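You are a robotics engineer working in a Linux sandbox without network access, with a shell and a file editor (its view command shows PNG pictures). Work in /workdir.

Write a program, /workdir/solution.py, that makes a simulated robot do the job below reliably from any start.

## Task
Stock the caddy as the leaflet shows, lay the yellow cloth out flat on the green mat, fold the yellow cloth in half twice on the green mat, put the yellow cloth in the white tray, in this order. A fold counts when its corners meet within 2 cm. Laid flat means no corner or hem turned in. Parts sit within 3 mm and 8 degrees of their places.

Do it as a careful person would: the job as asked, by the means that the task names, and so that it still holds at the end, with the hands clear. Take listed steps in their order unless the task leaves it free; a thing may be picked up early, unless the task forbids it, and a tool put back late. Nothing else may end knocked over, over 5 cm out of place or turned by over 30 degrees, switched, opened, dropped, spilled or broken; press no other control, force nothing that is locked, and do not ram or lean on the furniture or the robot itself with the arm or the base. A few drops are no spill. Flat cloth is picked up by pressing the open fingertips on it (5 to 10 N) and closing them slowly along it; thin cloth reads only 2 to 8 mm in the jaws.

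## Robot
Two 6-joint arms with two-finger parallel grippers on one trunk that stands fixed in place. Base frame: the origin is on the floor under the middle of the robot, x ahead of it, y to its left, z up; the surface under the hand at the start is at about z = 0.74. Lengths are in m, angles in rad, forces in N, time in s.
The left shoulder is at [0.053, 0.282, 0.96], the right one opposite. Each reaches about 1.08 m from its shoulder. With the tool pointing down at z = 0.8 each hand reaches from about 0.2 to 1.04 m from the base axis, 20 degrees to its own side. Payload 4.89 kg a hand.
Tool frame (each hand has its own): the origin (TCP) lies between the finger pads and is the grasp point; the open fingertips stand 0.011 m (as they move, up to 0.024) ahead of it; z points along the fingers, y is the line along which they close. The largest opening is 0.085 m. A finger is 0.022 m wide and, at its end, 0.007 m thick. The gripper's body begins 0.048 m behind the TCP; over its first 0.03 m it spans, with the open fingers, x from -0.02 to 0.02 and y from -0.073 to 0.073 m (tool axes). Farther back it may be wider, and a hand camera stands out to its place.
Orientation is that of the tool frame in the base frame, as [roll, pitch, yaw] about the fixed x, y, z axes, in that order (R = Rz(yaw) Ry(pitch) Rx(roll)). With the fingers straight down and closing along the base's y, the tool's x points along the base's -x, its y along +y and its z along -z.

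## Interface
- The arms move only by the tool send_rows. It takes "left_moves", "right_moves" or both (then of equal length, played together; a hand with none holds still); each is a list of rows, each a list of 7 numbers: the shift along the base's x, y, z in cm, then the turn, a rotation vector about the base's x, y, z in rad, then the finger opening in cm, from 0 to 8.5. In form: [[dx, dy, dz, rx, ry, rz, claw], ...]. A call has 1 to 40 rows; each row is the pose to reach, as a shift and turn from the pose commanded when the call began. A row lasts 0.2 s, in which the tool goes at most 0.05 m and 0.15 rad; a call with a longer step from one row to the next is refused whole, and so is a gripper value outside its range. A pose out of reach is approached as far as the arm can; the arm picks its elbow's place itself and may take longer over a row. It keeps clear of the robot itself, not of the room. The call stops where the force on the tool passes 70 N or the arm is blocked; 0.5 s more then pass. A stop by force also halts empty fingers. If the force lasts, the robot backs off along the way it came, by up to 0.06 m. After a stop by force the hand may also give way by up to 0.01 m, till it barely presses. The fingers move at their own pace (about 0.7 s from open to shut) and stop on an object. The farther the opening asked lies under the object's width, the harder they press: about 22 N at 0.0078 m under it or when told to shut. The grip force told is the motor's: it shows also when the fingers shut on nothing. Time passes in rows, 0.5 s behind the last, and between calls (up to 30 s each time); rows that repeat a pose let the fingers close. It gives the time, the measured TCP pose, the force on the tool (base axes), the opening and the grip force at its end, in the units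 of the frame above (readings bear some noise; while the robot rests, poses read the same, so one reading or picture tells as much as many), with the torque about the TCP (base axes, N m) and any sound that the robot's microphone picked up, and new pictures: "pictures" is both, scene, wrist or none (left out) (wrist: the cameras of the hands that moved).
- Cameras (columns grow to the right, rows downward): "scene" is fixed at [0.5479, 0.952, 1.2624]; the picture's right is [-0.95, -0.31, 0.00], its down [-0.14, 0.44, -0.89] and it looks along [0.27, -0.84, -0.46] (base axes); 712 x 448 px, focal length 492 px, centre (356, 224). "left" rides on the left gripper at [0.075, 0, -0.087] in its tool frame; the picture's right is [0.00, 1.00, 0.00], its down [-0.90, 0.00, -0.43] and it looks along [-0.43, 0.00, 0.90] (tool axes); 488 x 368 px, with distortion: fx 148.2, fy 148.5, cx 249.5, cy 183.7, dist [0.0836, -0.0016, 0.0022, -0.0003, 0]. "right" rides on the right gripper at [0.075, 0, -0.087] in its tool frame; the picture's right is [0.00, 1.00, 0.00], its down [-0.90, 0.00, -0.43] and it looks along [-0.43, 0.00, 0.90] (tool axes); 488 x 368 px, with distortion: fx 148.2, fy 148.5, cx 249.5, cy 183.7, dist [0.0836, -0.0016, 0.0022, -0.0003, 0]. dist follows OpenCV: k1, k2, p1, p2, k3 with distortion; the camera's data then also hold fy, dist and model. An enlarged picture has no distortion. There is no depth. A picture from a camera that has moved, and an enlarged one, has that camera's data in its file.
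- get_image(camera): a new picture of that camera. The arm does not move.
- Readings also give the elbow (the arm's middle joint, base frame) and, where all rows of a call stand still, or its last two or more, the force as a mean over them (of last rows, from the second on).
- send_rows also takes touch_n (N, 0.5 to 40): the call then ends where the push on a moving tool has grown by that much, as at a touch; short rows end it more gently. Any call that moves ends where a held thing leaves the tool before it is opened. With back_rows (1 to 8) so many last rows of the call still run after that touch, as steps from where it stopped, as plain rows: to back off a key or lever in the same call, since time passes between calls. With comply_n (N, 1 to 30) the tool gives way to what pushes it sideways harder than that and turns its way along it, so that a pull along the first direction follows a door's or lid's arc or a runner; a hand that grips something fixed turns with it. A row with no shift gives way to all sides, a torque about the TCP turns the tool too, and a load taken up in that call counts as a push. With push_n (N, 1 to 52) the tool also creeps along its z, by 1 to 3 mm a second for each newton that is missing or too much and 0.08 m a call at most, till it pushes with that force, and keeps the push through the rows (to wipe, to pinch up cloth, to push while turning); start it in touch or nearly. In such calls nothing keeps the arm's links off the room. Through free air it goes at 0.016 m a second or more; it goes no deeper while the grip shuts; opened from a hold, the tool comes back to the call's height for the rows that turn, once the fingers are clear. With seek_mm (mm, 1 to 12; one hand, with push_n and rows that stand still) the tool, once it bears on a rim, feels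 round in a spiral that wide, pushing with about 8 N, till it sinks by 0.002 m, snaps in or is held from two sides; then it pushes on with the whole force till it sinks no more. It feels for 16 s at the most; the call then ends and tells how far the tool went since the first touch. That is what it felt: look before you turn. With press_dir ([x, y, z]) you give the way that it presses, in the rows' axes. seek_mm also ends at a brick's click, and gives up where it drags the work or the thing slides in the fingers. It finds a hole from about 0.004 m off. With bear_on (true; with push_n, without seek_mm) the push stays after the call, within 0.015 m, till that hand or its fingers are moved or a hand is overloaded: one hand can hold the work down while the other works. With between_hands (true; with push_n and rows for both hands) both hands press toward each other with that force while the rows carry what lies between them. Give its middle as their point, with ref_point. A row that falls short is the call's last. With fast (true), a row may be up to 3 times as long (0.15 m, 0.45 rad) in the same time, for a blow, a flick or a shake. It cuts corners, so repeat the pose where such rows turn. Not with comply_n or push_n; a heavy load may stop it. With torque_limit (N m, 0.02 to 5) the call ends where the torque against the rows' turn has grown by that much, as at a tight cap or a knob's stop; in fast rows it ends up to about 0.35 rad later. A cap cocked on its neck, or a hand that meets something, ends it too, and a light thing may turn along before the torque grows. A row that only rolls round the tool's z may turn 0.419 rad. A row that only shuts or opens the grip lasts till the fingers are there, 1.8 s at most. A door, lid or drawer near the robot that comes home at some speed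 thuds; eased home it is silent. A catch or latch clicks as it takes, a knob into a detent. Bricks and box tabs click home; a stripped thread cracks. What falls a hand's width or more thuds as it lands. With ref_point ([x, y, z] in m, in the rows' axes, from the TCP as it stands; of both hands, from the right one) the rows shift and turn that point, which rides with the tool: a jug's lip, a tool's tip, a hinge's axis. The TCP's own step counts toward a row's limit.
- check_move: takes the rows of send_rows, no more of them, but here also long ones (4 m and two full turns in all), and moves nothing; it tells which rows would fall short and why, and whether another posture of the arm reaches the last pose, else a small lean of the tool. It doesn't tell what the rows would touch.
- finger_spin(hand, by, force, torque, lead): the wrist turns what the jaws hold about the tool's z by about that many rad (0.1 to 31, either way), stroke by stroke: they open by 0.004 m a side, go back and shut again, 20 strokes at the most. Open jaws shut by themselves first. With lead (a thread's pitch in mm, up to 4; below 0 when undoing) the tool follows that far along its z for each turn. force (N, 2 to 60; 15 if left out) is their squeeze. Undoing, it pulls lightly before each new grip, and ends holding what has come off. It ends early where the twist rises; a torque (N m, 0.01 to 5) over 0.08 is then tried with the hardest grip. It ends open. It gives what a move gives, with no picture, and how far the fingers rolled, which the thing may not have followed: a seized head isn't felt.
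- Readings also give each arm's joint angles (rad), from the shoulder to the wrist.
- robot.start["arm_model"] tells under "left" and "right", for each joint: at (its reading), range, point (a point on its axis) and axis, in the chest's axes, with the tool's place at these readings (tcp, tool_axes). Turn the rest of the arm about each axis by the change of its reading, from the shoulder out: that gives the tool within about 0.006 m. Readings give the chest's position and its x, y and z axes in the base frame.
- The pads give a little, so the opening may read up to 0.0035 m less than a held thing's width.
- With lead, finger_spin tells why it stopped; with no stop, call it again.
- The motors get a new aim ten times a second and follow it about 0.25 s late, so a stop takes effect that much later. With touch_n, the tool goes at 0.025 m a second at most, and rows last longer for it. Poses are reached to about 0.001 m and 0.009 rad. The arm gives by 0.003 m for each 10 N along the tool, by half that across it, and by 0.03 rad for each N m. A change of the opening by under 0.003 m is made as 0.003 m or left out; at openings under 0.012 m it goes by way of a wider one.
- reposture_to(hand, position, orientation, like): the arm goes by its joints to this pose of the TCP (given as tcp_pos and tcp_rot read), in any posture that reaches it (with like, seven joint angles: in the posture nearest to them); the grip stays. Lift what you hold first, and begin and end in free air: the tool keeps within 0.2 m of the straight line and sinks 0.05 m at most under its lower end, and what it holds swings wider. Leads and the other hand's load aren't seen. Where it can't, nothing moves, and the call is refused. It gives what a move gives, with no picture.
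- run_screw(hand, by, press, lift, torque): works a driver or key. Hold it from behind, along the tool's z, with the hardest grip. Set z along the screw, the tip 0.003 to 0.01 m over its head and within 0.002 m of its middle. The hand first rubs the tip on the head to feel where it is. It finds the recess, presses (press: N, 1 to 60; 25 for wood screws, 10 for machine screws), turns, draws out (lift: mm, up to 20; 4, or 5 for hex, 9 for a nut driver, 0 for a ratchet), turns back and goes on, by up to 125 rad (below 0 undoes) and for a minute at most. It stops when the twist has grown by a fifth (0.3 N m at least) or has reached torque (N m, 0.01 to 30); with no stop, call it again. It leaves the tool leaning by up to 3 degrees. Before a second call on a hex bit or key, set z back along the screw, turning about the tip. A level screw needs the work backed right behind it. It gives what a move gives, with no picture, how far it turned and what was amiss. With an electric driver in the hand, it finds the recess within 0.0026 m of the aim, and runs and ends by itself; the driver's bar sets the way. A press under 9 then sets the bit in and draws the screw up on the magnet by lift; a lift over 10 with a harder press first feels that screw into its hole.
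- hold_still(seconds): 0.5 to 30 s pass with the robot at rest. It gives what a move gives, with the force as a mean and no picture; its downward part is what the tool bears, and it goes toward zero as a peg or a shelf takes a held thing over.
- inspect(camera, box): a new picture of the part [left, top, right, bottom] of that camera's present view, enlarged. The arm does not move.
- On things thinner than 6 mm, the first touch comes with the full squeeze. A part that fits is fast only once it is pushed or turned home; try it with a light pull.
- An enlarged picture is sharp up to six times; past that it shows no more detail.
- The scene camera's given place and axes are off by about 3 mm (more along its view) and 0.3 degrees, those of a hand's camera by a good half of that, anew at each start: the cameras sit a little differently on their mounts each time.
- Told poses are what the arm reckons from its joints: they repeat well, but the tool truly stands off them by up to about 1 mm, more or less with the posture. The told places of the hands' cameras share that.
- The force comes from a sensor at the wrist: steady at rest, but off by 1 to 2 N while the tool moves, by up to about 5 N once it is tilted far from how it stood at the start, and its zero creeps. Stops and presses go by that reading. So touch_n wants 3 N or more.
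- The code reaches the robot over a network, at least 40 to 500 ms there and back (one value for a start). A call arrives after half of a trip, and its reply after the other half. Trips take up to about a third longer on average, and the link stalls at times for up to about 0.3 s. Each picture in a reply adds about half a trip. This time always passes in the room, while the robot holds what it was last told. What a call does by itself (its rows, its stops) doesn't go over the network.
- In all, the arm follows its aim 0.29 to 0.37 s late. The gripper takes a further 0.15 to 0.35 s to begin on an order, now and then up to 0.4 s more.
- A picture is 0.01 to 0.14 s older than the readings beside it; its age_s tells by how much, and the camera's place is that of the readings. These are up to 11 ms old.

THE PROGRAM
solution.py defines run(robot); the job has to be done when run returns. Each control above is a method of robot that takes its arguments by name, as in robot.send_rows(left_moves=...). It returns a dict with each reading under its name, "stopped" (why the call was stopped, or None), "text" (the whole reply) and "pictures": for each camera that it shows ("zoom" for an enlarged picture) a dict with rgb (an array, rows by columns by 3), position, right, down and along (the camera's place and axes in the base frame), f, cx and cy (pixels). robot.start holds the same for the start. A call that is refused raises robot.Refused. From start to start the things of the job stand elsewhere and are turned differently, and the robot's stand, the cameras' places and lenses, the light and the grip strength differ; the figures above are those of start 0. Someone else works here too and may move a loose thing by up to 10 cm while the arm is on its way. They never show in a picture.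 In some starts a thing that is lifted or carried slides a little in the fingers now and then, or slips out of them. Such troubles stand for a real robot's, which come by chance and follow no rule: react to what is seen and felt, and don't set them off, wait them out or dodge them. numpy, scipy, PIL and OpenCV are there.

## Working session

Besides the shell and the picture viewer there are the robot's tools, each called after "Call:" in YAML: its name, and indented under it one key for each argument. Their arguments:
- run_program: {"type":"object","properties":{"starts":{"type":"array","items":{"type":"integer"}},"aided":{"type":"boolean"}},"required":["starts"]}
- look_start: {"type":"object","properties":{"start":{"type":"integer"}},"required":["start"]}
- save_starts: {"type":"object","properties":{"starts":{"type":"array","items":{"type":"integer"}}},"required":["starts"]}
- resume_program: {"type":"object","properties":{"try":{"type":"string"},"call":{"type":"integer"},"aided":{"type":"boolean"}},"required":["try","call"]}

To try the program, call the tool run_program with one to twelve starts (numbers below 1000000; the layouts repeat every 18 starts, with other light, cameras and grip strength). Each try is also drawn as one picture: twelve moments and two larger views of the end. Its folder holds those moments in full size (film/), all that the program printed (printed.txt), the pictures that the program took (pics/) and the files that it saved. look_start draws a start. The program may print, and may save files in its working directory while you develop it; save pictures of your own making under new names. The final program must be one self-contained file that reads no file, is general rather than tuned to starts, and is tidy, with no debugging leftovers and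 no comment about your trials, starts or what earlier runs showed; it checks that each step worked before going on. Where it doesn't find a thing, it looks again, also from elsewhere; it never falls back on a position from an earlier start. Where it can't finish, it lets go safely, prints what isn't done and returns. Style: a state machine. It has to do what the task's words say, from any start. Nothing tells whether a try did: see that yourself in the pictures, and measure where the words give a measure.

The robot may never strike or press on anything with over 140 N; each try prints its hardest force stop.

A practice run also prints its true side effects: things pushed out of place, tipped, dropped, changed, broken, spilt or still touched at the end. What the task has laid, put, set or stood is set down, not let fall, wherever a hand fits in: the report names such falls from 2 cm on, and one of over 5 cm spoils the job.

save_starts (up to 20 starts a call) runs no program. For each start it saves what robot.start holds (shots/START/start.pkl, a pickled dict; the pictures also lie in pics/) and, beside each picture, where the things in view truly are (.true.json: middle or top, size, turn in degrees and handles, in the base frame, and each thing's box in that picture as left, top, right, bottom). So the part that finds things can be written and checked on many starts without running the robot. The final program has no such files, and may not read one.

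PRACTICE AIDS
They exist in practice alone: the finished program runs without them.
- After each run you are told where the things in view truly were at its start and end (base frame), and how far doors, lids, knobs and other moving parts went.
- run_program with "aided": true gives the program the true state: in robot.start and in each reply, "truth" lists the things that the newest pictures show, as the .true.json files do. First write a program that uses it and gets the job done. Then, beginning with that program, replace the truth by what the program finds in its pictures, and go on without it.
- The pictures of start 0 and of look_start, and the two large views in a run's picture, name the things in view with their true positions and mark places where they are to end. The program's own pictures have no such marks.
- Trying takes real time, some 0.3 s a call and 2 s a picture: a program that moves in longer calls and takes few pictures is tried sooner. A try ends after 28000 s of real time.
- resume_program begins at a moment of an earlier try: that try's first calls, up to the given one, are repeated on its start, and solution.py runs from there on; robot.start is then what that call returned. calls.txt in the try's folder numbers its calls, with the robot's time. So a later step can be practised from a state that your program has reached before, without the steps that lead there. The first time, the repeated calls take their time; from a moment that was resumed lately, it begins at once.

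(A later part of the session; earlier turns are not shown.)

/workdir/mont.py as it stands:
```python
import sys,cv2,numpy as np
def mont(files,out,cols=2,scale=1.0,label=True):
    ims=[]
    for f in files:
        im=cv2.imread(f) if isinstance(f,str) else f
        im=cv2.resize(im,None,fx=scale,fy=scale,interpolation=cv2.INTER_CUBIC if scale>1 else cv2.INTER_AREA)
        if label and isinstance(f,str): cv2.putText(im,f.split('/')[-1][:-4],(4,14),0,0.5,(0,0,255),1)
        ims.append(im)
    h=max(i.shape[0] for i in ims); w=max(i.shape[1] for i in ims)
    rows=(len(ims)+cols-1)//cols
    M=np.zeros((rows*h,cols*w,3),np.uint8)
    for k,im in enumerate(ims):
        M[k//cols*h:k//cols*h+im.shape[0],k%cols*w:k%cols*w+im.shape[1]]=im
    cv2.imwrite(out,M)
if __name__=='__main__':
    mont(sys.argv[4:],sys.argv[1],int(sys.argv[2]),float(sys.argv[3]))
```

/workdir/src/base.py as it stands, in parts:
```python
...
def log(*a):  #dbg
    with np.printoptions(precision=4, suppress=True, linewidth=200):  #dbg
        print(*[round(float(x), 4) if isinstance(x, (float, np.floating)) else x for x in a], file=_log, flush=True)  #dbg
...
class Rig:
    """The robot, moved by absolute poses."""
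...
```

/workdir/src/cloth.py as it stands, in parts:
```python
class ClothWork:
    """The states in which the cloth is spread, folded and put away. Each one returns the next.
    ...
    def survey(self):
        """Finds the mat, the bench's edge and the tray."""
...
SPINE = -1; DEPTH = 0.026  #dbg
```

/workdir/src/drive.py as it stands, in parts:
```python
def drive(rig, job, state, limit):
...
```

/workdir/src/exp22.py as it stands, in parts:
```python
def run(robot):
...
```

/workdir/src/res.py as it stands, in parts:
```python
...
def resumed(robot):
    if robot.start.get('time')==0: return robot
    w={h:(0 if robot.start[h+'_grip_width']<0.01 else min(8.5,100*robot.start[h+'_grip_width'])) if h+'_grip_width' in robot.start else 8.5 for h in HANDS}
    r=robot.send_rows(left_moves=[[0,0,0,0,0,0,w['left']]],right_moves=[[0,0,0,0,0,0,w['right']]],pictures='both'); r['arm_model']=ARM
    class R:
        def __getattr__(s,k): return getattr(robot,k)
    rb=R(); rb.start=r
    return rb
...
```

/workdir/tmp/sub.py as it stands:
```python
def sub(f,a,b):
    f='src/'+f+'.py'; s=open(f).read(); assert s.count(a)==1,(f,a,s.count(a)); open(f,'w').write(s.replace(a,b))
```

```bash
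cd /workdir && cat src/sight.py src/hands.py
```

```text
# ---------------------------------------------------------------- the mat, the tray and the cloth in pictures

SIDE = 0.295            # of the cloth
MAT_Z, TRAY_Z, RIM_Z = 0.742, 0.744, 0.765
MAT_HALF = vec(0.19, 0.185)
TRAY_HALF = 0.11


def find_mat(view, palette):
    """The mat's middle and the x of the bench's front edge before it; None where they don't show whole."""
    chart = Chart(view, (0.45, -0.5), (1.25, 0.45), MAT_Z)
    outline = chart.outline(view.sample(chart.points, view.shares["mat"]) > 0.5)
    if outline is None:
        return None
    low, high = np.percentile(outline, (5, 95), axis=0)
    log('MAT', low, high, high - low)  #dbg
    if np.abs(high - low - 2 * MAT_HALF).max() > 0.015:
        return None
    strip = Chart(view, (low[0] - 0.12, low[1]), (low[0] - 0.008, high[1]), TABLE_Z, 0.0005)
    rise = np.median(ndimage.gaussian_filter1d(palette.tint(strip.rgb)[..., 2], 2, axis=0, order=1), axis=1)
    rise *= ndimage.minimum_filter1d(view.sample(strip.points, view.clear).min(1), 21)
    return ((low + high) / 2, strip.points[rise.argmax(), 0, 0] - 0.002) if rise.max() > 0.02 else None


class Tray:
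    """Found by its rim, which is brighter than what lies just outside it."""

    def __init__(self, view, palette, low, high):
        chart = Chart(view, low, high, RIM_Z, 0.0015)
        tint = palette.tint(chart.rgb)
        light = tint[..., 2] + tint[..., 1].clip(-0.1, 0.1)
        seen = view.sample(chart.points, view.clear) > 0.99
        size = light.shape[::-1]
        rim, gap, run = round((TRAY_HALF - 0.0025) / chart.cell), 4, round(1.7 * TRAY_HALF / chart.cell)
        self.score = 0
        for yaw in np.arange(-QUARTER / 2, QUARTER / 2, 0.02):
            warp = cv2.getRotationMatrix2D((size[0] / 2, size[1] / 2), -math.degrees(yaw), 1)
            level, valid = (cv2.warpAffine(np.float32(layer), warp, size) for layer in (light, seen))
            sides = []
            for axis, way in ((0, 1), (0, -1), (1, 1), (1, -1)):
                step = np.clip(level - np.roll(level, -way * gap, axis), -0.1, 0.12)
                step *= (valid > 0.99) & (np.roll(valid, -way * gap, axis) > 0.99)
                sides.append(np.roll(ndimage.uniform_filter1d(step, run, 1 - axis), -way * rim, axis))
            total = (np.mean(sides, 0) + np.min(sides, 0)) / 0.24
            if total.max() > self.score:
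                row, column = np.unravel_index(total.argmax(), total.shape)
                place = cv2.invertAffineTransform(warp) @ vec(column, row, 1)
                self.score, self.middle, self.yaw = float(total.max()), chart.low + place[::-1] * chart.cell, yaw

    def outside(self, points):
        """How far points lie outside its rim."""
        return np.abs((points - self.middle) @ turn(self.yaw * UP)[:2, :2]).max(-1) - TRAY_HALF


def fit_line(points):
    """The middle, the direction and the scatter of points that follow each other along a line."""
    middle = points.mean(0)
    direction = np.linalg.svd(points - middle, full_matrices=False)[2][0]
    direction *= np.sign(direction @ (points[-1] - points[0]))
    return middle, direction, float(np.std((points - middle) @ across(direction)))


def crossing(p, a, q, b):
    return p + a * ((q - p) @ across(b)) / (a @ across(b))


class Outline:
    """The cloth's outer edge seen from above: a point for each millimetre, counterclockwise."""

    def __init__(self, chart, palette):
        red, blue, light = cv2.split(palette.tint(chart.rgb))
        yellow = (blue < -0.35) & (abs(red - 0.16) < 0.28) & (light > -1.9)
        edge = chart.outline(ndimage.binary_opening(yellow))
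        self.area = 0 if edge is None else cv2.contourArea(np.float32(edge), oriented=True)
        if abs(self.area) < 0.004:
            raise Failure("the cloth doesn't show")
        edge = ndimage.gaussian_filter1d(edge if self.area > 0 else edge[::-1], 1.0, axis=0, mode="wrap")
        run = np.r_[0, np.cumsum(np.linalg.norm(np.roll(edge, -1, 0) - edge, axis=1))]
        marks = np.arange(0, run[-1], 0.001)
        self.points = np.stack([np.interp(marks, run[:-1], values, period=run[-1]) for values in edge.T], 1)
        self.area = abs(self.area)
        self.middle = cv2.convexHull(np.float32(self.points))[:, 0].mean(0).astype(float)

    def line(self, index, way, first, last):
        """The line through the stretch that lies from `first` to `last` mm past a point."""
        return fit_line(self.points[(index + way * np.arange(first, last)) % len(self.points)])

    def gap(self, point):
        return float(np.linalg.norm(self.points - point, axis=1).min())

    def corners(self):
        ahead, behind = (np.roll(self.points, shift, 0) - self.points for shift in (-15, 15))
        sine = ahead[:, 0] * behind[:, 1] - ahead[:, 1] * behind[:, 0]
        angle = np.arctan2(sine, (ahead * behind).sum(1)) % (2 * math.pi)
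        sharpest = (angle == ndimage.minimum_filter1d(angle, 31, mode="wrap")) & (angle < 2.4)
        return [Corner(self, index) for index in np.flatnonzero(sharpest)]


class Corner:
    """A point of an outline. Its flaw tells how unlike a true corner of the cloth it is."""

    def __init__(self, outline, index):
        (p, a, rough_a), (q, b, rough_b) = (outline.line(index, way, 5, 32) for way in (1, -1))
        self.index = index
        self.angle = math.acos(np.clip(a @ b, -1, 1))
        self.tip = crossing(p, a, q, b) if math.sin(self.angle) > 0.3 else outline.points[index]
        self.blunt = outline.gap(self.tip)
        self.flaw = abs(self.angle - QUARTER) / 0.15 + self.blunt / 0.0015 + (rough_a + rough_b) / 0.0006
    def __repr__(s): return f"C({s.tip.round(3)} a{math.degrees(s.angle):.0f} b{s.blunt*1000:.1f} f{s.flaw:.1f})"  #dbg


class Sheet:
    """An outline taken as four sides. Corners go by (1 far or -1 near, 1 left or -1 right)."""

    ROUND = ((1, -1), (1, 1), (-1, 1), (-1, -1))

    def __init__(self, outline):
        box = cv2.boxPoints(cv2.minAreaRect(np.float32(outline.points))).astype(float)
        box = sorted(box, key=lambda p: wrap(bearing(p - box.mean(0)) - QUARTER))
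        marks = [np.linalg.norm(outline.points - p, axis=1).argmin() for p in box]
        runs = [(b - a) % len(outline.points) for a, b in zip(marks, np.roll(marks, -1))]
        if min(runs) < 60:
            raise Failure("the cloth doesn't lie square")
        sides = [outline.line(mark, 1, run // 8, run - run // 8) for mark, run in zip(marks, runs)]
        tips = [crossing(*sides[k - 1][:2], *sides[k][:2]) for k in range(4)]
        self.corner = dict(zip(self.ROUND, tips))
        self.middle = np.mean(tips, 0)
        self.lengths = np.linalg.norm(np.roll(tips, -1, 0) - tips, axis=1)     # far, left, near, right
        self.blunt = max(outline.gap(tip) for tip in tips)
        self.rough = max(scatter for _, _, scatter in sides)
    def __repr__(s): return f"Sheet({s.middle.round(3)} L{(s.lengths*1000).round()} b{s.blunt*1000:.1f} r{s.rough*1000:.1f})"  #dbg


# ---------------------------------------------------------------- handling cloth

class Hands:
    """The moves by which the hands handle cloth. Places are those of the fingertips."""

    LAYER = 0.0008          # jaws that read more than this hold cloth
    YAW_LIMIT = 2.1

    def __init__(self, rig):
        self.rig = rig
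        self.yaw = {hand: 0.0 for hand in HANDS}
        self.span = 0.0

    def tip(self, hand):
        return self.rig.pos(hand) + TIP * self.rig.rot(hand)[:, 2]

    def holds(self, hand):
        return self.rig.grip[hand] == 0 and self.rig.width(hand) > self.LAYER

    def least_lean(self, hand, tip, rot):
        """How far the hand has to lean outward from `rot` to reach `tip`, and the orientation it then has."""
        for angle in np.arange(0, 1.0, 0.02):
            tilted = leaned(rot, (tip - self.rig.shoulder[hand])[:2], angle)
            if self.rig.reaches(hand, tip - TIP * tilted[:, 2], tilted):
                return angle, tilted
        return math.inf, rot

    def pose(self, hand, tip, rot, opening=None):
        rot = self.least_lean(hand, tip, rot)[1]
        return tip - TIP * rot[:, 2], rot, opening

    def move(self, **orders):
        """Rig.move, which fails where a hand is stopped, falls short or loses its cloth."""
        holders = [hand for hand in HANDS if self.holds(hand)]
        stop = self.rig.move(**orders)
        if stop:
            raise Failure(stop)
        for hand in HANDS:
            if hand in holders and self.rig.grip[hand] == 0 and not self.holds(hand):
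                raise Failure(f"the cloth slipped from the {hand} hand")
            goal = orders[hand][-1][0] if hand in orders else None
            if goal is not None and length(goal - self.rig.pos(hand)) > 0.012:
                raise Failure(f"the {hand} hand fell short")

    def go(self, **orders):
        """Takes left= and right= lists of (place, orientation[, opening])."""
        for hand in HANDS:
            if hand in orders:
                orders[hand] = [self.pose(hand, *mark) for mark in orders[hand]]
        self.move(**orders)

    def swivel(self, hand, place, yaw, opening=None):
        """Marks that take an upright hand to a place and a yaw, turning by way of the front."""
        start, before = self.tip(hand), self.yaw[hand]
        self.yaw[hand] = yaw = float(np.clip(yaw, -self.YAW_LIMIT, self.YAW_LIMIT))
        return [((start + place) / 2, tool((before + yaw) / 2), opening), (place, tool(yaw))]

    def park(self, hand):
        self.yaw[hand] = 0.0
        return vec(0.55, SIDES[hand] * 0.4, 1.0), tool(), OPEN

    def look(self, hand, place, pitch, low, high, tag=""):
        self.yaw[hand] = 0.0
        self.go(**{hand: [(place, tool(0, pitch), OPEN)]}, hold=1)
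        view = self.rig.zoom(hand, box_points(low, high, MAT_Z), tag)
        truth(self.rig)  #dbg
        return view

    def outline(self, hand, place, pitch, low, high, tag=""):
        chart = Chart(self.look(hand, place, pitch, low, high, tag), low, high, MAT_Z + 0.001)
        return Outline(chart, self.rig.palette[hand])

    def pinch(self, **spots):
        """Presses open fingertips on the cloth at each (place, yaw) and closes them, which raises a ridge."""
        opening, ways = 0.048, {}
        for hand, (point, yaw) in spots.items():
            ways[hand] = [(at(point, MAT_Z + height), tool(yaw), opening) for height in (0.08, 0.03, 0.009)]
            self.yaw[hand] = yaw
        self.go(**ways)
        for widths in ([opening] * 5, [0.6 * opening] * 2, [0.3 * opening] * 2, [0, 0]):
            self.move(**{hand: [(None, None, width) for width in widths] for hand in spots},
                      grip_step=0.009, push_n=8, press_dir=[0, 0, -1])
        self.go(**{hand: [(self.tip(hand) + 0.025 * UP, self.rig.rot(hand))] for hand in spots}, step=0.013)
        log('PINCH', {h: self.rig.width(h) for h in spots})  #dbg
        if any(self.rig.width(hand) < 0.0018 for hand in spots):
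            raise Failure("the pinch raised no ridge")

    def slide(self, **spots):
        """Presses the fingertips on flat cloth at each (place, shift) and draws it along."""
        self.go(**{hand: [(at(point, MAT_Z + height), tool(), 0.02) for height in (0.08, 0.008)]
                   for hand, (point, _) in spots.items()})
        self.rig.move(**{hand: [(None, None, None)] * 5 + [(self.rig.pos(hand) + at(shift, 0), None, None)]
                         for hand, (_, shift) in spots.items()}, step=0.008, hold=1, push_n=4, press_dir=[0, 0, -1])
        self.go(**{hand: [(self.tip(hand) + 0.1 * UP, tool())] for hand in spots})

    def take_overhang(self, edge, splay=0.0, **spots):
        """Grips the cloth by its faces where it overhangs the bench's edge, at each (y, yaw)."""
        def orientation(hand, lean):
            return turn(-SIDES[hand] * splay * UP) @ leaned(tool(self.yaw[hand]), (1, 0), lean)

        def lower_finger(*marks, **options):
            ways = {}
            for hand, (y, _) in spots.items():
                rot = orientation(hand, 1.1)
                upward = rot[:, 1] * np.sign(rot[2, 1])
                ways[hand] = [(vec(edge - gap - 0.011 * splay, y, z) + upward * opening / 2
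                               - rot[:, 2] * fingertip(opening), rot, opening) for gap, z, opening in marks]
            self.move(**ways, **options)

        self.yaw.update({hand: yaw for hand, (_, yaw) in spots.items()})
        self.go(**{hand: [(vec(edge - 0.06, y + SIDES[hand] * 0.2 * splay, 0.82), orientation(hand, 0.7), 0.065)]
                   for hand, (y, _) in spots.items()})
        lower_finger((0.05, 0.75, 0.065), (0.045, 0.698, 0.065), (0.007, 0.698, 0.065))
        lower_finger((0.007, TABLE_Z, 0.055), step=0.012, hold=1)
        lower_finger((0.007, 0.741, 0.03), (0.007, 0.741, 0.012), (0.007, 0.741, 0.0), hold=2)
        for h in spots: self.close(h, 'grip')  #dbg
        lower_finger((0.003, 0.77, 0.0))
        log('EDGE', {h: self.rig.width(h) for h in spots})  #dbg
        if not all(self.holds(hand) for hand in spots):
            raise Failure("missed the overhanging cloth")

    def join(self):
        """Takes the hands as a pair; gives their middle, and how far their line is turned from the y axis."""
        left, right = (self.tip(hand)[:2] for hand in HANDS)
        self.span = length(left - right)
        return (left + right) / 2, wrap(bearing(left - right) - QUARTER)

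    def pair(self, *marks, turned=0.0, inward=0.35, **options):
        """Carries the pair through marks of (middle, height over the mat, lean), fingers swung `inward`."""
        spin = turn(turned * UP)
        self.go(**{hand: [(at(middle, MAT_Z + height) + spin @ vec(0, side * self.span / 2, 0),
                           spin @ leaned(leaned(tool(self.yaw[hand]), (0, -side), inward), (1, 0), lean))
                          for middle, height, lean in marks] for hand, side in SIDES.items()}, **options)

    def stretch(self, mark, limit, **posture):
        """Parts the pair until the cloth between them pulls; tells whether it did within `limit`."""
        def tension():
            self.pair(mark, hold=2, **posture)
            return (self.rig.force("right") - self.rig.force("left")) @ unit(self.tip("left") - self.tip("right")) / 2

        slack = tension()
        while self.span < limit:
            self.span += 0.007
            if tension() - slack > 1.5:
                return True
        return False

    def release(self, *hands, opening=0.02):
        """Opens the fingers and draws them back and up."""
        self.move(**{hand: [(None, None, opening)] for hand in hands}, hold=1)
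        back = {hand: self.tip(hand) - self.rig.rot(hand)[:, 2] * (0.04, 0.04, 0.018) for hand in hands}
        self.go(**{hand: [(back[hand] + lift * UP, self.rig.rot(hand)) for lift in (0, 0.08)] for hand in hands})

    def close(self, hand, tag):  #dbg
        t = self.tip(hand)  #dbg
        self.rig.zoom(hand, box_points(t[:2] - 0.04, t[:2] + 0.04, t[2] - 0.03, t[2] + 0.03), tag); truth(self.rig)  #dbg
    def side(self, tag, hands=HANDS):  #dbg
        t = np.mean([self.tip(h) for h in hands], 0)  #dbg
        self.rig.zoom('scene', box_points(t[:2] - 0.2, t[:2] + 0.2, 0.7, t[2] + 0.03), tag); truth(self.rig)  #dbg
def truth(rig, tag=None):  #dbg
    c = true_thing(rig, 'yellow cloth')  #dbg
    if c:  #dbg
        p = np.array(c['own_corners']); d = sorted(round(1000 * length(p[i] - p[j])) for i in range(4) for j in range(i))  #dbg
        log('RES ' + tag if tag else '   cloth', d, c['own_corners'], c['lies_open'], c['top_z'])  #dbg
```

```bash
cd /workdir && cat src/cloth.py src/res.py src/drive.py src/exp20.py src/exp21.py src/exp22.py build.py tmp/sub.py tmp/lib.py
```

```text
class ClothWork:
    """The states in which the cloth is spread, folded and put away. Each one returns the next.

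    A pinch from above creases a corner for good, so corners are taken only where they overhang the bench's edge.
    """

    OVERHANG = 0.023
    TRAIL = heading(-0.35)      # the way in which the cloth is first drawn over the edge

    def __init__(self, rig):
        self.rig, self.hands = rig, Hands(rig)
        self.mat = self.edge = self.tray = self.corners = self.sheet = None
        self.trail_yaw, self.pinches, self.pulled = 0.0, 0, False

    def survey(self):
        """Finds the mat, the bench's edge and the tray."""
        hands = self.hands
        hands.go(right=[hands.park("right")])
        for x, y in ((0.78, 0.0), (0.84, -0.08), (0.74, 0.1)):
            view = hands.look("left", vec(x, y, 1.07), 0.1, (x - 0.22, y - 0.27), (x + 0.3, y + 0.27), "mat")
            found = find_mat(view, self.rig.palette["left"])
            if found:
                break
        else:
            raise Failure("the mat doesn't show")
        self.mat, self.edge = found
        log('BENCH', self.mat, self.edge, true_thing(self.rig, 'green mat'))  #dbg
        hands.go(left=[hands.park("left")])
        self.find_tray()
        return self.pick_up

    def find_tray(self):
        guess = self.tray.middle if self.tray else self.mat + (0.17, -0.33)
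        for offset in ((0, 0), (0.05, -0.08), (-0.08, 0.08)):
            low, high = guess + offset - 0.25, guess + offset + 0.25
            view = self.hands.look("right", at(guess + offset - (0.09, 0), 1.0), 0.35, low, high, "findtray")
            tray = Tray(view, self.rig.palette["right"], low, high)
            log('TRAY', tray.score, tray.middle, tray.yaw, true_thing(self.rig, 'white tray'))  #dbg
            if tray.score > 0.45:
                self.tray = tray
                return
        raise Failure("the tray doesn't show")

    def find_cloth(self):
        """The cloth's outline from close above, wherever it lies beside the caddy."""
        low, high = (self.edge - 0.08, self.mat[1] - 0.7), self.mat + (0.35, 0.22)
        for y in (-0.22, -0.42, 0.0):
            try:
                place = vec(self.edge + 0.15, self.mat[1] + y, 1.1)
                points = self.hands.outline("right", place, 0.15, low, high, "seek").points
                near, far = points.min(0) - 0.04, points.max(0) + 0.04
                return self.hands.outline("right", at((near + far) / 2 - (0.04, 0), 1.0), 0.2, near, far, "heap")
            except Failure as why:
                trouble = why
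        raise trouble

    def hem_spots(self, outline):
        """Spots on a hem a little way from a corner, as (flaw, place, yaw, bearing of the farthest corner)."""
        for corner in outline.corners():
            for way in (1, -1):
                for distance in (80, 70, 60):
                    point, along, _ = outline.line(corner.index, way, distance - 24, distance + 25)
                    inward, yaw = way * across(along), wrap(bearing(along) - QUARTER, math.pi)
                    point = point + (0.013 + 0.004 * (self.pinches % 3)) * inward
                    fingers = point + np.outer((-0.036, 0.036), along)
                    if (fingers[:, 0].min() > self.edge + 0.006 and self.tray.outside(fingers).min() > 0.02
                            and self.hands.least_lean("right", at(point, MAT_Z + 0.08), tool(yaw))[0] == 0):
                        rough = outline.line(corner.index, way, 5, distance + 20)[2]
                        yield (corner.flaw + rough / 0.001 - distance / 30, point, yaw,
                               bearing(0.75 * along + inward))

    def pick_up(self):
        """Pinches a hem near a corner: hung from there, the cloth has one corner lowest and another next."""
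        outline = self.find_cloth()
        middle = math.inf, outline.middle, 0.0, math.pi
        flaw, point, yaw, farthest = min([*self.hem_spots(outline), middle], key=lambda spot: spot[0])
        flips = [y for y in (yaw, wrap(yaw + math.pi)) if abs(y) < 2.6]
        yaw = min(flips, key=lambda y: abs(wrap(y + bearing(-self.TRAIL) - farthest - 0.5)))
        log('HEM', flaw, point, yaw, farthest, outline.corners())  #dbg
        self.pinches += 1
        self.hands.pinch(right=(point, yaw))
        self.pinches = 0
        self.trail_yaw = wrap(yaw + bearing(-self.TRAIL) - farthest)
        return self.first_corner

    def edge_outline(self, hand, y, reach, tag=""):
        place = vec(self.edge - 0.09, y + SIDES[hand] * 0.02, 0.87)
        return self.hands.outline(hand, place, 0.35, (self.edge - 0.13, y - reach), (self.edge + 0.1, y + reach), tag)

    def draw_to_edge(self, holder, taker, y, least):
        """Pulls the cloth until its trailing corner just overhangs.

        Gives the corner's y, or None unless it lies open and at least `least` from the holding hand.
        """
        hands = self.hands
        for _ in range(10):
            outline = self.edge_outline(taker, y, 0.18, "trail" + taker)
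            tip = outline.points[outline.points[:, 0].argmin()]
            overhang, y = self.edge - tip[0], tip[1]
            log('overhang', overhang, y)  #dbg
            if overhang < self.OVERHANG + 0.009:
                break
            way = unit(hands.tip(holder)[:2] - tip)
            pull = at(way, 0) * max(0.55 * (overhang - self.OVERHANG), 0.008) / max(way[0], 0.6)
            hands.go(**{holder: [(hands.tip(holder) + pull, self.rig.rot(holder))]}, step=0.02)
        corner = min(outline.corners(), key=lambda corner: length(corner.tip - tip))
        log('CORNER', corner, length(corner.tip - hands.tip(holder)[:2]))  #dbg
        if length(tip - hands.tip(holder)[:2]) < least - 0.06:
            raise Failure("the cloth hangs bunched")
        if (not 0.015 < overhang < 0.04 or abs(corner.angle - QUARTER) > 0.4 or corner.blunt > 0.005
                or length(tip - hands.tip(holder)[:2]) < least):
            return None
        return (outline.points[outline.points[:, 0] < self.edge - 0.006, 1].mean() + y) / 2

    def first_corner(self):
        """Trails the hanging cloth over the bench's edge, where the left hand takes its last corner."""
        hands = self.hands
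        start = vec(self.edge - 0.06, self.mat[1] + 0.1)
        hands.go(right=[(at(hands.tip("right"), 1.1), tool(hands.yaw["right"]))])
        for twist in (0.0, 0.9, -0.9, 1.8, -1.8):
            hands.go(right=hands.swivel("right", at(start + 0.14 * self.TRAIL, 1.16), wrap(self.trail_yaw + twist)))
            marks = ((0, 1.16), (0, 0.97), (0.2, 0.8), (0.28, 0.775))
            hands.go(right=[(at(start + run * self.TRAIL, z), tool(hands.yaw["right"])) for run, z in marks], step=0.035)
            y = self.draw_to_edge("right", "left", start[1] - 0.04, SIDE)
            if y is not None:
                hands.take_overhang(self.edge, left=(y, QUARTER))
                return self.second_corner
            hands.go(left=[hands.park("left")])
        raise Failure("no corner trails open")

    def second_corner(self):
        """Stretches the cloth from the pinch to that corner and trails it again: a corner next to it comes last."""
        hands = self.hands
        middle, turned = hands.join()
        hands.span -= 0.02
        hands.yaw = {"left": 0.0, "right": max(hands.yaw["right"] - turned, -hands.YAW_LIMIT)}
        hands.pair((middle, 0.1, 0), turned=turned)

        def mark(x, height, lean=0.0):
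            return vec(self.edge + x, self.mat[1] - 0.08), height, lean

        hands.pair(mark(0.08, 0.29), turned=turned / 2)
        hands.stretch(mark(0.08, 0.29), 0.4)
        log('SPAN PC', hands.span); hands.side('hangCP')  #dbg
        depth = SIDE ** 2 / max(hands.span + 0.025, SIDE + 0.005)
        hands.pair(mark(-0.07, 0.29), mark(-0.07, 0.08), mark(0.05, 0.06), mark(depth - 0.12, 0.02, -0.3), step=0.035)
        y = hands.tip("left")[1] - math.sqrt(SIDE ** 2 - depth ** 2)
        hands.release("right", opening=0.03)
        y = self.draw_to_edge("left", "right", y, 0.7 * SIDE)
        if y is None:
            raise Failure("the second corner doesn't trail open")
        hands.take_overhang(self.edge, right=(y, QUARTER))
        return self.offer_hem

    def offer_hem(self):
        """Hangs the cloth from the two corners and trails it until its other hem just overhangs."""
        hands = self.hands
        hands.go(left=[(hands.tip("left") + 0.07 * UP, tool())],
                 right=[(hands.tip("right") + (0.03, 0, 0.07), leaned(tool(QUARTER), (1, 0), 0.6))])
        _, turned = hands.join()
        hands.span = min(hands.span, 0.26) - 0.02

        def mark(x, height, lean=0.0):
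            return vec(self.edge + x, self.mat[1] - 0.03), height, lean

        hands.pair(mark(0.12, 0.2), turned=turned / 2)
        taut = hands.stretch(mark(0.1, 0.33), SIDE)
        log('SPAN CD', hands.span, taut); hands.side('hangCD')  #dbg
        if not taut or hands.span < SIDE - 0.045:
            raise Failure("the hands don't hold the two ends of a hem")
        hands.span -= 0.007
        hands.pair(mark(-0.06, 0.33), mark(-0.06, 0.16), mark(0.12, 0.06), mark(0.2, 0.02, -0.2), step=0.035)
        hands.pair(mark(SIDE - 0.047, 0.012, -0.25), step=0.02)
        hands.release(*HANDS)
        return self.align_hem

    def mat_outline(self, tag=""):
        hands = self.hands
        hands.go(right=[hands.park("right")])
        low, high = (self.edge - 0.06, self.mat[1] - 0.24), self.mat + 0.21
        return hands.outline("left", at(self.mat - (0.1, 0), 0.99), 0.15, low, high, tag)

    def near_corners(self):
        """The two ends of the hem that lies toward the bench's edge, by the hand on their side."""
        self.hands.go(right=[self.hands.park("right")])
        outline = self.edge_outline("left", self.mat[1] - 0.03, 0.24, "hem")
        corners = {hand: outline.points[(outline.points @ vec(-1, side)).argmax()] for hand, side in SIDES.items()}
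        log('HEMEND', np.array([self.edge - c[0] for c in corners.values()]), length(corners["left"] - corners["right"]))  #dbg
        if abs(length(corners["left"] - corners["right"]) - SIDE) > 0.025:
            raise Failure("the near hem isn't straight")
        self.hands.go(left=[(vec(self.edge - 0.08, self.mat[1] + 0.15, 0.87), tool())])
        return corners

    def align_hem(self):
        """Slides the cloth toward the edge where its hem overhangs too little."""
        for _ in range(3):
            self.corners = self.near_corners()
            overhang = {hand: self.edge - corner[0] for hand, corner in self.corners.items()}
            if max(overhang.values()) > 0.045:
                break
            if min(overhang.values()) > 0.017:
                return self.lay_out
            along = unit(self.corners["left"] - self.corners["right"])
            self.hands.slide(**{hand: (self.corners[hand] - 0.075 * across(along) - side * 0.035 * along,
                                       vec(min(overhang[hand] - 0.026, 0), 0)) for hand, side in SIDES.items()})
        raise Failure("the hem doesn't overhang as it should")

    def take_end(self, corners):
        """Both hands take the overhanging end of the cloth just inside its corners."""
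        self.hands.take_overhang(self.edge, 0.15, **{hand: (corners[hand][1] - side * 0.015, -side * QUARTER)
                                                     for hand, side in SIDES.items()})
        return self.hands.join()[0]

    def lay_out(self):
        """Takes that hem, lifts the cloth and lays it on the mat, from the far side to the near."""
        hands = self.hands
        middle = self.take_end(self.corners)

        def mark(x, height, lean):
            return self.mat + (x, 0), height, lean

        hands.pair((middle + (0.03, 0), 0.1, 0.8), mark(-0.08, 0.26, 0.3), mark(0.02, 0.33, 0.2), inward=0.15, step=0.035)
        hands.pair(mark(0.18, 0.31, 0.35), inward=0.15, step=0.03, hold=3)
        hands.side('hangAB')  #dbg
        hands.pair(mark(0.17, 0.275, 0.35), mark(0.02, 0.13, 0.55), mark(-0.09, 0.03, 0.8), mark(-0.137, 0.012, 0.9),
                   inward=0.15, step=0.035)
        hands.release(*HANDS)
        return self.check_flat

    def measure(self, lengths, slack, tag=""):
        """Looks at the cloth on the mat, which has to be a clean sheet of these lengths along y and x."""
        self.sheet = sheet = Sheet(self.mat_outline(tag))
        truth(self.rig, tag); log('SHEET', sheet)  #dbg
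        if np.abs(sheet.lengths - 2 * lengths).max() > slack or sheet.blunt > 0.01 or sheet.rough > 0.003:
            raise Failure("the cloth doesn't lie as it should")
        return sheet

    def check_flat(self):
        sheet = self.measure([SIDE, SIDE], 0.015, "flat")
        if np.any(np.abs([*sheet.corner.values()] - self.mat) > MAT_HALF + 0.003):
            raise Failure("the cloth lies partly off the mat")
        return self.fold_once

    def fold_once(self):
        """Lifts the cloth by its middle line and lays it doubled, one end just over the bench's edge."""
        hands, corner = self.hands, self.sheet.corner
        ends = {hand: (corner[1, side] + corner[-1, side]) / 2 for hand, side in SIDES.items()}
        line = unit(ends["left"] - ends["right"])
        yaw = SPINE * QUARTER
        hands.go(**{hand: [(at(ends[hand], 0.9), tool(yaw))] for hand in HANDS})
        hands.pinch(**{hand: (ends[hand] - side * 0.013 * line, yaw + bearing(line) - QUARTER)
                       for hand, side in SIDES.items()})
        middle, _ = hands.join()
        hands.yaw = {hand: yaw for hand in HANDS}
        hands.span -= 0.005
        hands.stretch((middle - (0.02, 0), 0.18, 0), SIDE - 0.01, inward=0)
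        log('SPAN F', hands.span)  #dbg

        def mark(y, height, lean):
            return vec(self.edge + SIDE / 2 - 0.022, self.mat[1] + SPINE * y), height, lean

        hands.pair(mark(0.0, 0.18, 0), turned=-yaw / 2, inward=0)
        hands.pair(mark(-0.11, 0.17, 0.2), turned=-yaw, inward=0, hold=2)
        hands.pair(mark(-0.1, 0.125, 0.3), mark(0.0, 0.035, 0.6), mark(0.04, 0.016, 0.7),
                   turned=-yaw, inward=0, step=0.025)
        hands.release(*HANDS)
        hands.pair(mark(0.0, 0.2, 0), turned=-yaw / 2, inward=0)
        return self.fold_twice

    def fold_twice(self):
        """Takes the overhanging end, both layers, and carries it over onto the far end."""
        hands = self.hands
        corner = self.measure([SIDE / 2 + 0.004, SIDE + 0.004], 0.014, "fold1").corner
        near, far = ([corner[end, side] for side in (1, -1)] for end in (-1, 1))
        overhang = self.edge - np.array(near)[:, 0]
        log('OVER', overhang)  #dbg
        if overhang.min() < 0.011 or overhang.max() > 0.036:
            raise Failure("the fold's end doesn't overhang as it should")
        hands.go(left=[(vec(self.edge - 0.05, near[0][1] + 0.08, 0.9), tool())])
        start = self.take_end(dict(zip(HANDS, near)))
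        turned = sum(bearing(left - right) - QUARTER for left, right in (near, far))
        goal = np.mean(far, 0) - (0.0085 + overhang.mean(), 0)
        for share, height, lean in ((0.13, 0.08, 0.8), (0.4, 0.125, 0.3), (0.68, 0.115, -0.1), (0.89, 0.05, -0.15)):
            hands.pair((start + share * (goal - start), height, lean), turned=share * turned, inward=0.15, step=0.02)
        hands.pair((goal, 0.012, -0.1), turned=turned, inward=0.15, step=0.02, hold=1)
        hands.go(**{h: [(hands.tip(h) + (0.008, 0, 0), self.rig.rot(h), 0.018)] for h in HANDS}, hold=1)
        hands.go(**{h: [(hands.tip(h) + away, self.rig.rot(h)) for away in ((0.025, 0, 0), (0.03, 0, 0.07))]
                    for h in HANDS}, step=0.01)
        return self.put_away

    def tow_way(self):
        """The way in which the cloth enters the tray, near its diagonal, and the hand's lean at the end of it."""
        way = heading(self.tray.yaw - QUARTER / 2 - np.clip(self.tray.yaw, 0, 0.2))
        end = at(self.tray.middle + 0.07 * way, TRAY_Z + 0.008)
        return way, self.hands.least_lean("right", end, tool(bearing(way)))[0]

    def pull_tray(self):
        """Draws the tray a little nearer by its front wall."""
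        hands, tray = self.hands, self.tray
        ahead, rot = heading(tray.yaw), tool(tray.yaw)
        spot = tray.middle - (TRAY_HALF - 0.035) * ahead
        hands.go(right=[(at(spot, z), rot, 0.07) for z in (0.84, RIM_Z + 0.01)])
        rot = self.rig.rot("right")
        hands.go(right=[(at(spot, TRAY_Z + 0.004), rot)], touch_n=10)
        hands.go(right=[(at(spot - 0.055 * ahead, TRAY_Z + 0.004), rot)], touch_n=20)
        hands.go(right=[(at(spot - 0.04 * ahead, z), rot) for z in (TRAY_Z + 0.006, 0.84)])
        self.pulled = True
        self.find_tray()

    def put_away(self):
        """Tows the folded cloth by one corner over the tray's rim and along its diagonal."""
        hands = self.hands
        self.measure([SIDE / 2 + 0.004] * 2, 0.02, "fold2")
        hands.go(left=[hands.park("left")])
        self.find_tray()
        if self.tow_way()[1] > 0.5 and not self.pulled:
            self.pull_tray()
        way, lean = self.tow_way()
        log('TOW', math.degrees(bearing(way)), lean)  #dbg
        end = SPINE
        corner = self.sheet.corner
        behind = unit(corner[-end, 1] - corner[end, -1])
        spot = corner[end, -1] + DEPTH * behind
        pitch = min(lean / 2, 0.3) * (end > 0)
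        rot = tool(bearing(-behind), pitch)

        def low(height, opening):
            return at(spot, MAT_Z + height + 0.011 * math.sin(pitch)) - rot[:, 2] * fingertip(opening), rot, opening

        hands.move(right=[low(0.1, 0.08), low(0.05, 0.08), low(0.002, 0.08)], hold=1)
        for opening in (0.06, 0.04, 0.025, 0.012, 0, 0):
            hands.move(right=[low(0.0015, opening)], hold=1)
        hands.close('right', 'towgrip'); log('TOWGRIP', self.rig.width('right')); truth(self.rig, 'grip')  #dbg
        if not hands.holds("right"):
            raise Failure("missed the folded cloth")
        marks = [(self.tray.middle + run * way, height) for run, height in (
            (-0.17, 0.04), (-0.14, 0.045), (-0.06, 0.045), (0.01, 0.04), (0.05, 0.025), (0.07, 0.008))]
        marks.insert(0, (spot + 0.02 * unit(unit(marks[0][0] - spot) - behind), 0.015))
        path, here, trailer = [], at(spot, MAT_Z), spot + 0.06 * behind
        for point, height in marks:
            goal = at(point, TRAY_Z + height)
            for place in np.linspace(here, goal, math.ceil(length(goal - here) / 0.014) + 1)[1:]:
                ahead = unit(place[:2] - trailer)
                trailer = place[:2] - 0.06 * ahead
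                path.append((place, tool(bearing(ahead), pitch)))
            here = goal
        for n in (-18, -10, -4):  #dbg
            hands.go(right=path[:n], swing=0.1); hands.side('tow', ['right']); truth(self.rig, 'tow'); path = path[n:]  #dbg
        hands.go(right=path, swing=0.1); hands.side('tow', ['right']); truth(self.rig, 'tow')
        hands.release("right", opening=0.05)
        return self.check_tray

    def check_tray(self):
        hands, tray = self.hands, self.tray
        outline = hands.outline("right", at(tray.middle - (0.09, 0), 0.95), 0.35, tray.middle - 0.16, tray.middle + 0.16, "tray")
        truth(self.rig, 'tray'); log('INTRAY', tray.outside(outline.points).max(), outline.area)  #dbg
        hands.go(right=[hands.park("right")])
        return None

    def lay_down(self):
        """Trails what is still held out on the mat and clears the hands away."""
        hands, rig = self.hands, self.rig
        holder = next((hand for hand in ("right", "left") if hands.holds(hand)), None)
        for hand in HANDS:
            if hand != holder:
                rig.move(**{hand: [(None, None, max(rig.grip[hand], 0.03))]}, hold=1)
            if hands.tip(hand)[2] < 0.85:
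                back = rig.pos(hand) - (0.04, 0, 0) * rig.rot(hand)[:, 2]
                rig.move(**{hand: [(back, None, None), (back + 0.1 * UP, None, None)]})
        for hand in HANDS:
            if hand != holder:
                aside = vec(self.edge - 0.06, hands.tip(hand)[1] + SIDES[hand] * 0.1, 0.92)
                hands.go(**{hand: [(aside, tool()), hands.park(hand)]})
        if holder:
            marks = ((-0.13, 1.14), (-0.13, 1.06), (0.1, 0.8), (0.17, 0.765))
            way = [(vec(self.edge + 0.17, self.mat[1] - 0.03 + SIDES[holder] * y, z), tool()) for y, z in marks]
            hands.go(**{holder: [(at(hands.tip(holder), 1.1), tool()), *way]}, step=0.035)
            hands.release(holder, opening=0.03)
            hands.go(**{holder: [hands.park(holder)]})
        return self.pick_up if self.tray else self.survey
SPINE = -1; DEPTH = 0.026  #dbg
ARM={'left': {'at': [0.29444, 0.16633, 0.0, 1.68686, 1.85371, 1.5708, 0.29426], 'range': [[-2.96706, 2.96706], [-1.65806, 1.95477], [0.0, 0.0], [0.03491, 2.86234], [-1.15192, 4.76475], [-2.96706, 2.96706], [-3.05433, 3.05433]], 'point': [[0.06, 0.42, 0.0], [0.0199, 0.2879, 0.0], [0.0199, 0.2879, 0.0], [0.1253, 0.3929, 0.4191], [0.4856, 0.2836, 0.3099], [0.4487, 0.1621, 0.3099], [0.5444, 0.133, 0.2099]], 'axis': [[0.0, 0.0, -1.0], [0.2903, 0.9569, 0.0], [0.0, 0.0, 0.0], [0.2903, 0.9569, 0.0], [-0.2903, -0.9569, 0.0], [0.9569, -0.2903, 0.0003], [-0.0003, 0.0001, 1.0]], 'slides': [False, False, False, False, False, False, False], 'tcp': [0.5445, 0.133, 0.0678], 'tool_axes': [[-1.0, 0.0002, -0.0003], [0.0002, 1.0, -0.0001], [0.0003, -0.0001, -1.0]]}, 'right': {'at': [-0.02234, 0.09582, 0.0, 1.85075, 1.94622, 1.57115, -0.02321], 'range': [[-2.96706, 2.96706], [-1.65806, 1.95477], [0.0, 0.0], [0.03491, 2.86234], [-1.15192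, 4.76475], [-2.96706, 2.96706], [-3.05433, 3.05433]], 'point': [[0.06, -0.42, 0.0], [0.0631, -0.282, 0.0], [0.0631, -0.282, 0.0], [0.1008, -0.4139, 0.4231], [0.4654, -0.4221, 0.2792], [0.4682, -0.2951, 0.2792], [0.5681, -0.2974, 0.1792]], 'axis': [[0.0, 0.0, 1.0], [0.0224, 0.9998, 0.0], [0.0, 0.0, 0.0], [0.0224, 0.9998, 0.0], [-0.0224, -0.9998, 0.0], [-0.9998, 0.0224, 0.0002], [-0.0002, -0.0003, -1.0]], 'slides': [False, False, False, False, False, False, False], 'tcp': [0.5681, -0.2974, 0.0372], 'tool_axes': [[-1.0, -0.0009, 0.0002], [-0.0009, 1.0, -0.0003], [-0.0002, -0.0003, -1.0]]}}
def resumed(robot):
    if robot.start.get('time')==0: return robot
    w={h:(0 if robot.start[h+'_grip_width']<0.01 else min(8.5,100*robot.start[h+'_grip_width'])) if h+'_grip_width' in robot.start else 8.5 for h in HANDS}
    r=robot.send_rows(left_moves=[[0,0,0,0,0,0,w['left']]],right_moves=[[0,0,0,0,0,0,w['right']]],pictures='both'); r['arm_model']=ARM
    class R:
        def __getattr__(s,k): return getattr(robot,k)
    rb=R(); rb.start=r
    return rb
def gaps(w,tag):
    c=np.array(w.truth['own_corners']); d=sorted(round(1000*length(c[i]-c[j])) for i in range(4) for j in range(i))
    log('RES',tag,d,w.truth['lies_open']); print(tag,d); return d


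def drive(rig, job, state, limit):
    fails = 0
    while state:
        log("STATE", state.__name__, rig.last["time"])
        try:
            state = state()
        except Failure as why:
            fails += 1
            log("FAIL", state.__name__, why); print("FAIL", state.__name__, str(why)[:50])
            job.hands.side("fail")
            if fails >= limit: return
            state = job.lay_down




def run(robot):
    rig = Rig(robot)
    job = Stocking(rig)
    state, fails = job.survey, 0
    while state and fails < 3:
        log("STATE", state.__name__, job.item.name if job.item else "", rig.last["time"])
        try:
            state = state()
        except Failure as why:
            fails += 1
            log("FAIL", state.__name__, why)
            print("FAIL", state.__name__, why)
            rig.zoom("left", box_points(rig.pos("left") - 0.15, rig.pos("left") + 0.15, TABLE_Z), "fail")
            rig.zoom("scene", box_points(rig.pos("left") - 0.2, rig.pos("left") + 0.2, TABLE_Z, 0.9), "failscene")
            log("TRUTH", true_thing(rig, job.item.name) if job.item else None)
            if state.__name__ == "put":
                rig.move(left=[(None, None, None)], hold=5); rig.zoom("left", box_points(rig.pos("left") - 0.15, rig.pos("left") + 0.15, TABLE_Z), "fail")
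                log("TRUTH", true_thing(rig, job.item.name))
                return
            job.rise(OPEN)
            state = job.survey
    print("time", rig.last["time"])
def run(robot):
    global SPINE
    SPINE = 1 if int(robot.start["right_tcp_pos"][0] * 1e4) % 2 else -1
    log("SPINE", SPINE)
    rig = Rig(robot)
    job = ClothWork(rig)
    rig.move(left=[(vec(0.7, 0.2, 1.05), tool(), OPEN)])
    try:
        drive(rig, job, job.survey, 2)
    except Exception as e:
        import traceback; log(traceback.format_exc()); print(repr(e)[:200])
    print("time", rig.last["time"])
def run(robot):
    global SPINE
    SPINE = 1
    rig = Rig(resumed(robot))
    job = ClothWork(rig)
    try:
        job.survey()
        drive(rig, job, job.check_flat, 1)
    except Exception as e:
        import traceback; log(traceback.format_exc()); print(repr(e)[:200])
    print("time", rig.last["time"])
import sys,re
final='--final' in sys.argv
parts=[a for a in sys.argv[1:] if not a.startswith('--')]
txt='\n\n'.join(open(f'src/{p}.py').read() for p in parts)
if final:
    txt='\n'.join(l for l in txt.split('\n') if not l.rstrip().endswith('#dbg'))
    txt=re.sub(r'\n{4,}','\n\n\n',txt)
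open('solution.py','w').write(txt)
compile(txt,'solution.py','exec')
print('built',len(txt.split('\n')),'lines')
def sub(f,a,b):
    f='src/'+f+'.py'; s=open(f).read(); assert s.count(a)==1,(f,a,s.count(a)); open(f,'w').write(s.replace(a,b))
def mk(g,f):
    d=pickle.load(open(f,'rb')); h=d['camera']; e=d.get('error'); v=View(d['pic']).shifted(np.zeros(6) if e is None else e); g.last=d['last']; v.truth=d['truth']
    v.clear=np.ones(v.rgb.shape[:2],np.float32)
    for side in (1, -1):
        finger = finger_hull(g.width(h)) * (1.15, side, 1)
        outline = v.pixels(g.pos(h) + finger[finger[:, 2] > -0.06] @ g.rot(h).T)
        cv2.fillConvexPoly(v.clear, cv2.convexHull(np.int32(outline)), 0)
    v.clear = cv2.erode(v.clear, np.ones((7, 7)))
    v.shares={k:x*v.clear for k,x in g.palette[h].shares(v.rgb).items()}; v.hand=h; return v
def rig_of(s):
    class R: start=dev.start(s)
    return Rig(R())
def tr(v,name): return next((t for t in v.truth or [] if t['name']==name),None)
```

```bash
cd /workdir && python3 - <<'E'
import sys; sys.path.insert(0,'tmp')
from sub import sub
sub('cloth',"        end = SPINE\n","        end = END\n")
sub('cloth',"SPINE = -1; DEPTH = 0.026  #dbg","SPINE = -1; END = 1; DEPTH = 0.026  #dbg")
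open('src/exp22.py','w').write('''def run(robot):
    rig = Rig(resumed(robot))
    job = ClothWork(rig)
    try:
        job.survey()
        drive(rig, job, job.put_away, 1)
    except Exception as e:
        import traceback; log(traceback.format_exc()); print(repr(e)[:200])
    print("time", rig.last["time"])
''')
E
python3 build.py base colour items sight hands cloth res drive exp22; cat sm.py lg.sh zl.py
```

```text
built 1244 lines
# sm.py run starts : compact summary
import sys,re
for s in sys.argv[2].split(','):
    out=[];oh=[]
    for l in open(f'runs/{sys.argv[1]}_start{s}/log.txt'):
        l=l.rstrip()
        if l.startswith('overhang'): oh.append(str(round(1000*float(l.split()[1])))); continue
        if l.startswith(('  #','   cloth','MAT','BENCH','TRAY')): continue
        if l.startswith('STATE'):
            if l.split()[1] in sys.argv[3:]: out.append('\n   ['+l[6:]+']')
            continue
        if oh: out.append('oh '+','.join(oh)); oh=[]
        if l.startswith('HEM '): out.append('\n  HEM %.1f'%float(l.split()[1])); continue
        if l.startswith('CORNER'): m=re.search(r'(-?[\d.]+) *\] (a\d+ b[\d.]+).*\) ([\d.]+)',l); out.append(f'C y{m[1]} {m[2]} d{float(m[3]):.2f}'); continue
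        if l.startswith('RES'): out.append('\n   '+re.sub(r'\[\[.*\]\]','',l)); continue
        l=re.sub(r"['{}:]|left'|right'",'',l); l=re.sub(r' +',' ',l)
        out.append(l[:110])
    print('==',s,' | '.join(out))
#!/bin/bash
# lg.sh run starts(comma) [grep pattern] [width]
for s in ${2//,/ }; do echo "== $s"; grep -v '^  #\|^   cloth' runs/$1_start$s/log.txt | grep -E "${3:-.}" | cut -c1-${4:-150}; done
# zl.py run width cols starts tags : pictures in order; of a run of equal tags only the first and last
import sys,glob,pickle,cv2,numpy as np
from mont import mont
run,W,cols=sys.argv[1],int(sys.argv[2]),int(sys.argv[3]); ims=[]
tags=sys.argv[5].split(',')
for s in sys.argv[4].split(','):
    fs=sorted(glob.glob(f'runs/{run}_start{s}/z*.pkl'),key=lambda f:int(f.split('/')[-1][1:].split('_')[0])); tg=[f.split('/')[-1].split('_',1)[1][:-4] for f in fs]
    for i,(f,t) in enumerate(zip(fs,tg)):
        last=i+1==len(fs) or tg[i+1]!=t; first=i==0 or tg[i-1]!=t
        if not (t in tags or (t+'-' in tags and last) or (t+'+' in tags and (first or last))): continue
        im=pickle.load(open(f,'rb'))['pic']['rgb'][:,:,::-1].copy()
        if im.shape[1]>500: im=im[:,62:650]
        im=cv2.resize(im,(W,int(W*0.762)),interpolation=cv2.INTER_AREA)
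        cv2.putText(im,f"{s} {f.split('/')[-1][1:-4]}",(3,14),0,0.45,(0,0,255),1); ims.append(im)
mont(ims,'tmp/m.png',cols,1.0)
```

Call:
resume_program:
  try: "032_start5"
  call: 152
  aided: true

```text
start 5: the program ran to its end; ended at 335 s after 40 calls; force stops 0; side effects: none; picture: runs/034_start5/film.png
truly, at the start (base frame, m): air blower middle [0.781, 0.209, 0.802], turned -16.0 degrees; acetone dropper middle [0.707, 0.46, 0.785], turned -130.0 degrees; alcohol dropper middle [0.695, 0.191, 0.785], turned 140.0 degrees; swab tube middle [0.823, 0.289, 0.787], turned 0.0 degrees; inspection loupe middle [0.771, 0.308, 0.763], turned -100.0 degrees; lens tissue pack middle [0.785, 0.409, 0.771], turned 47.0 degrees; finger cot tub middle [0.786, 0.14, 0.765], turned -67.0 degrees; lens brush middle [0.689, 0.284, 0.786], turned -109.0 degrees; yellow cloth middle [0.771, -0.395, 0.758], its own corners [[0.725, -0.301, 0.741], [0.796, -0.323, 0.744], [0.807, -0.346, 0.767], [0.696, -0.52, 0.741]], 31% lying open; green mat top [0.87, -0.07, 0.742], turned -90.0 degrees; white tray top [1.092, -0.367, 0.744], turned -68.0 degrees
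truly, at the end (base frame, m): air blower middle [0.781, 0.209, 0.802], turned -16.0 degrees; acetone dropper middle [0.707, 0.46, 0.785], turned -130.0 degrees; alcohol dropper middle [0.695, 0.191, 0.785], turned 140.0 degrees; swab tube middle [0.823, 0.289, 0.787], turned 0.0 degrees; inspection loupe middle [0.771, 0.308, 0.763], turned -100.0 degrees; lens tissue pack middle [0.785, 0.409, 0.771], turned 47.0 degrees; finger cot tub middle [0.786, 0.14, 0.765], turned -67.0 degrees; lens brush middle [0.689, 0.284, 0.786], turned -109.0 degrees; yellow cloth middle [1.036, -0.38, 0.751], its own corners [[1.106, -0.323, 0.745], [1.106, -0.323, 0.747], [1.104, -0.311, 0.749], [1.062, -0.281, 0.746]], 27% lying open; green mat top [0.87, -0.07, 0.742], turned -90.0 degrees; white tray top [1.054, -0.381, 0.744], turned -67.0 degrees
time 335.2
```

```bash
cd /workdir; python3 sm.py 034 5; grep RES runs/034_start5/log.txt | cut -c1-220; python3 zl.py 034 400 3 5 fold2,towgrip,tow,tray
```

```text
== 5 
   RES fold2 [3, 4, 6, 9, 10, 12]  0.24 0.761 | SHEET Sheet([ 0.844 -0.046] L[151. 148. 153. 150.] b3.6 r0.5) | TOW -32.7042 0.6 | TOWGRIP 0.004 | 
   RES grip [4, 9, 10, 23, 29, 32]  0.23 0.774 | 
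   RES tow [5, 6, 11, 62, 65, 71]  0.24 0.811 | 
   RES tow [7, 8, 12, 62, 65, 72]  0.24 0.813 | 
   RES tow [6, 7, 13, 52, 56, 61]  0.23 0.804 | 
   RES tow [6, 7, 13, 59, 64, 69]  0.25 0.783 | 
   RES tray [2, 12, 13, 52, 61, 61]  0.27 0.788 | INTRAY -0.0126 0.0233
RES fold2 [3, 4, 6, 9, 10, 12] [[0.918, 0.021, 0.745], [0.918, 0.022, 0.748], [0.91, 0.026, 0.749], [0.92, 0.024, 0.743]] 0.24 0.761
RES grip [4, 9, 10, 23, 29, 32] [[0.927, -0.004, 0.744], [0.928, -0.007, 0.747], [0.927, 0.003, 0.749], [0.92, 0.024, 0.744]] 0.23 0.774
RES tow [5, 6, 11, 62, 65, 71] [[0.988, -0.231, 0.743], [0.987, -0.237, 0.744], [0.991, -0.227, 0.744], [0.982, -0.166, 0.745]] 0.24 0.811
RES tow [7, 8, 12, 62, 65, 72] [[1.039, -0.263, 0.764], [1.041, -0.268, 0.769], [1.041, -0.256, 0.766], [1.003, -0.213, 0.743]] 0.24 0.813
RES tow [6, 7, 13, 52, 56, 61] [[1.091, -0.303, 0.745], [1.091, -0.31, 0.746], [1.091, -0.297, 0.747], [1.055, -0.265, 0.766]] 0.23 0.804
RES tow [6, 7, 13, 59, 64, 69] [[1.105, -0.313, 0.745], [1.107, -0.319, 0.746], [1.104, -0.307, 0.748], [1.054, -0.275, 0.746]] 0.25 0.783
RES tray [2, 12, 13, 52, 61, 61] [[1.106, -0.323, 0.745], [1.106, -0.323, 0.747], [1.104, -0.311, 0.749], [1.062, -0.281, 0.746]] 0.27 0.788
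```

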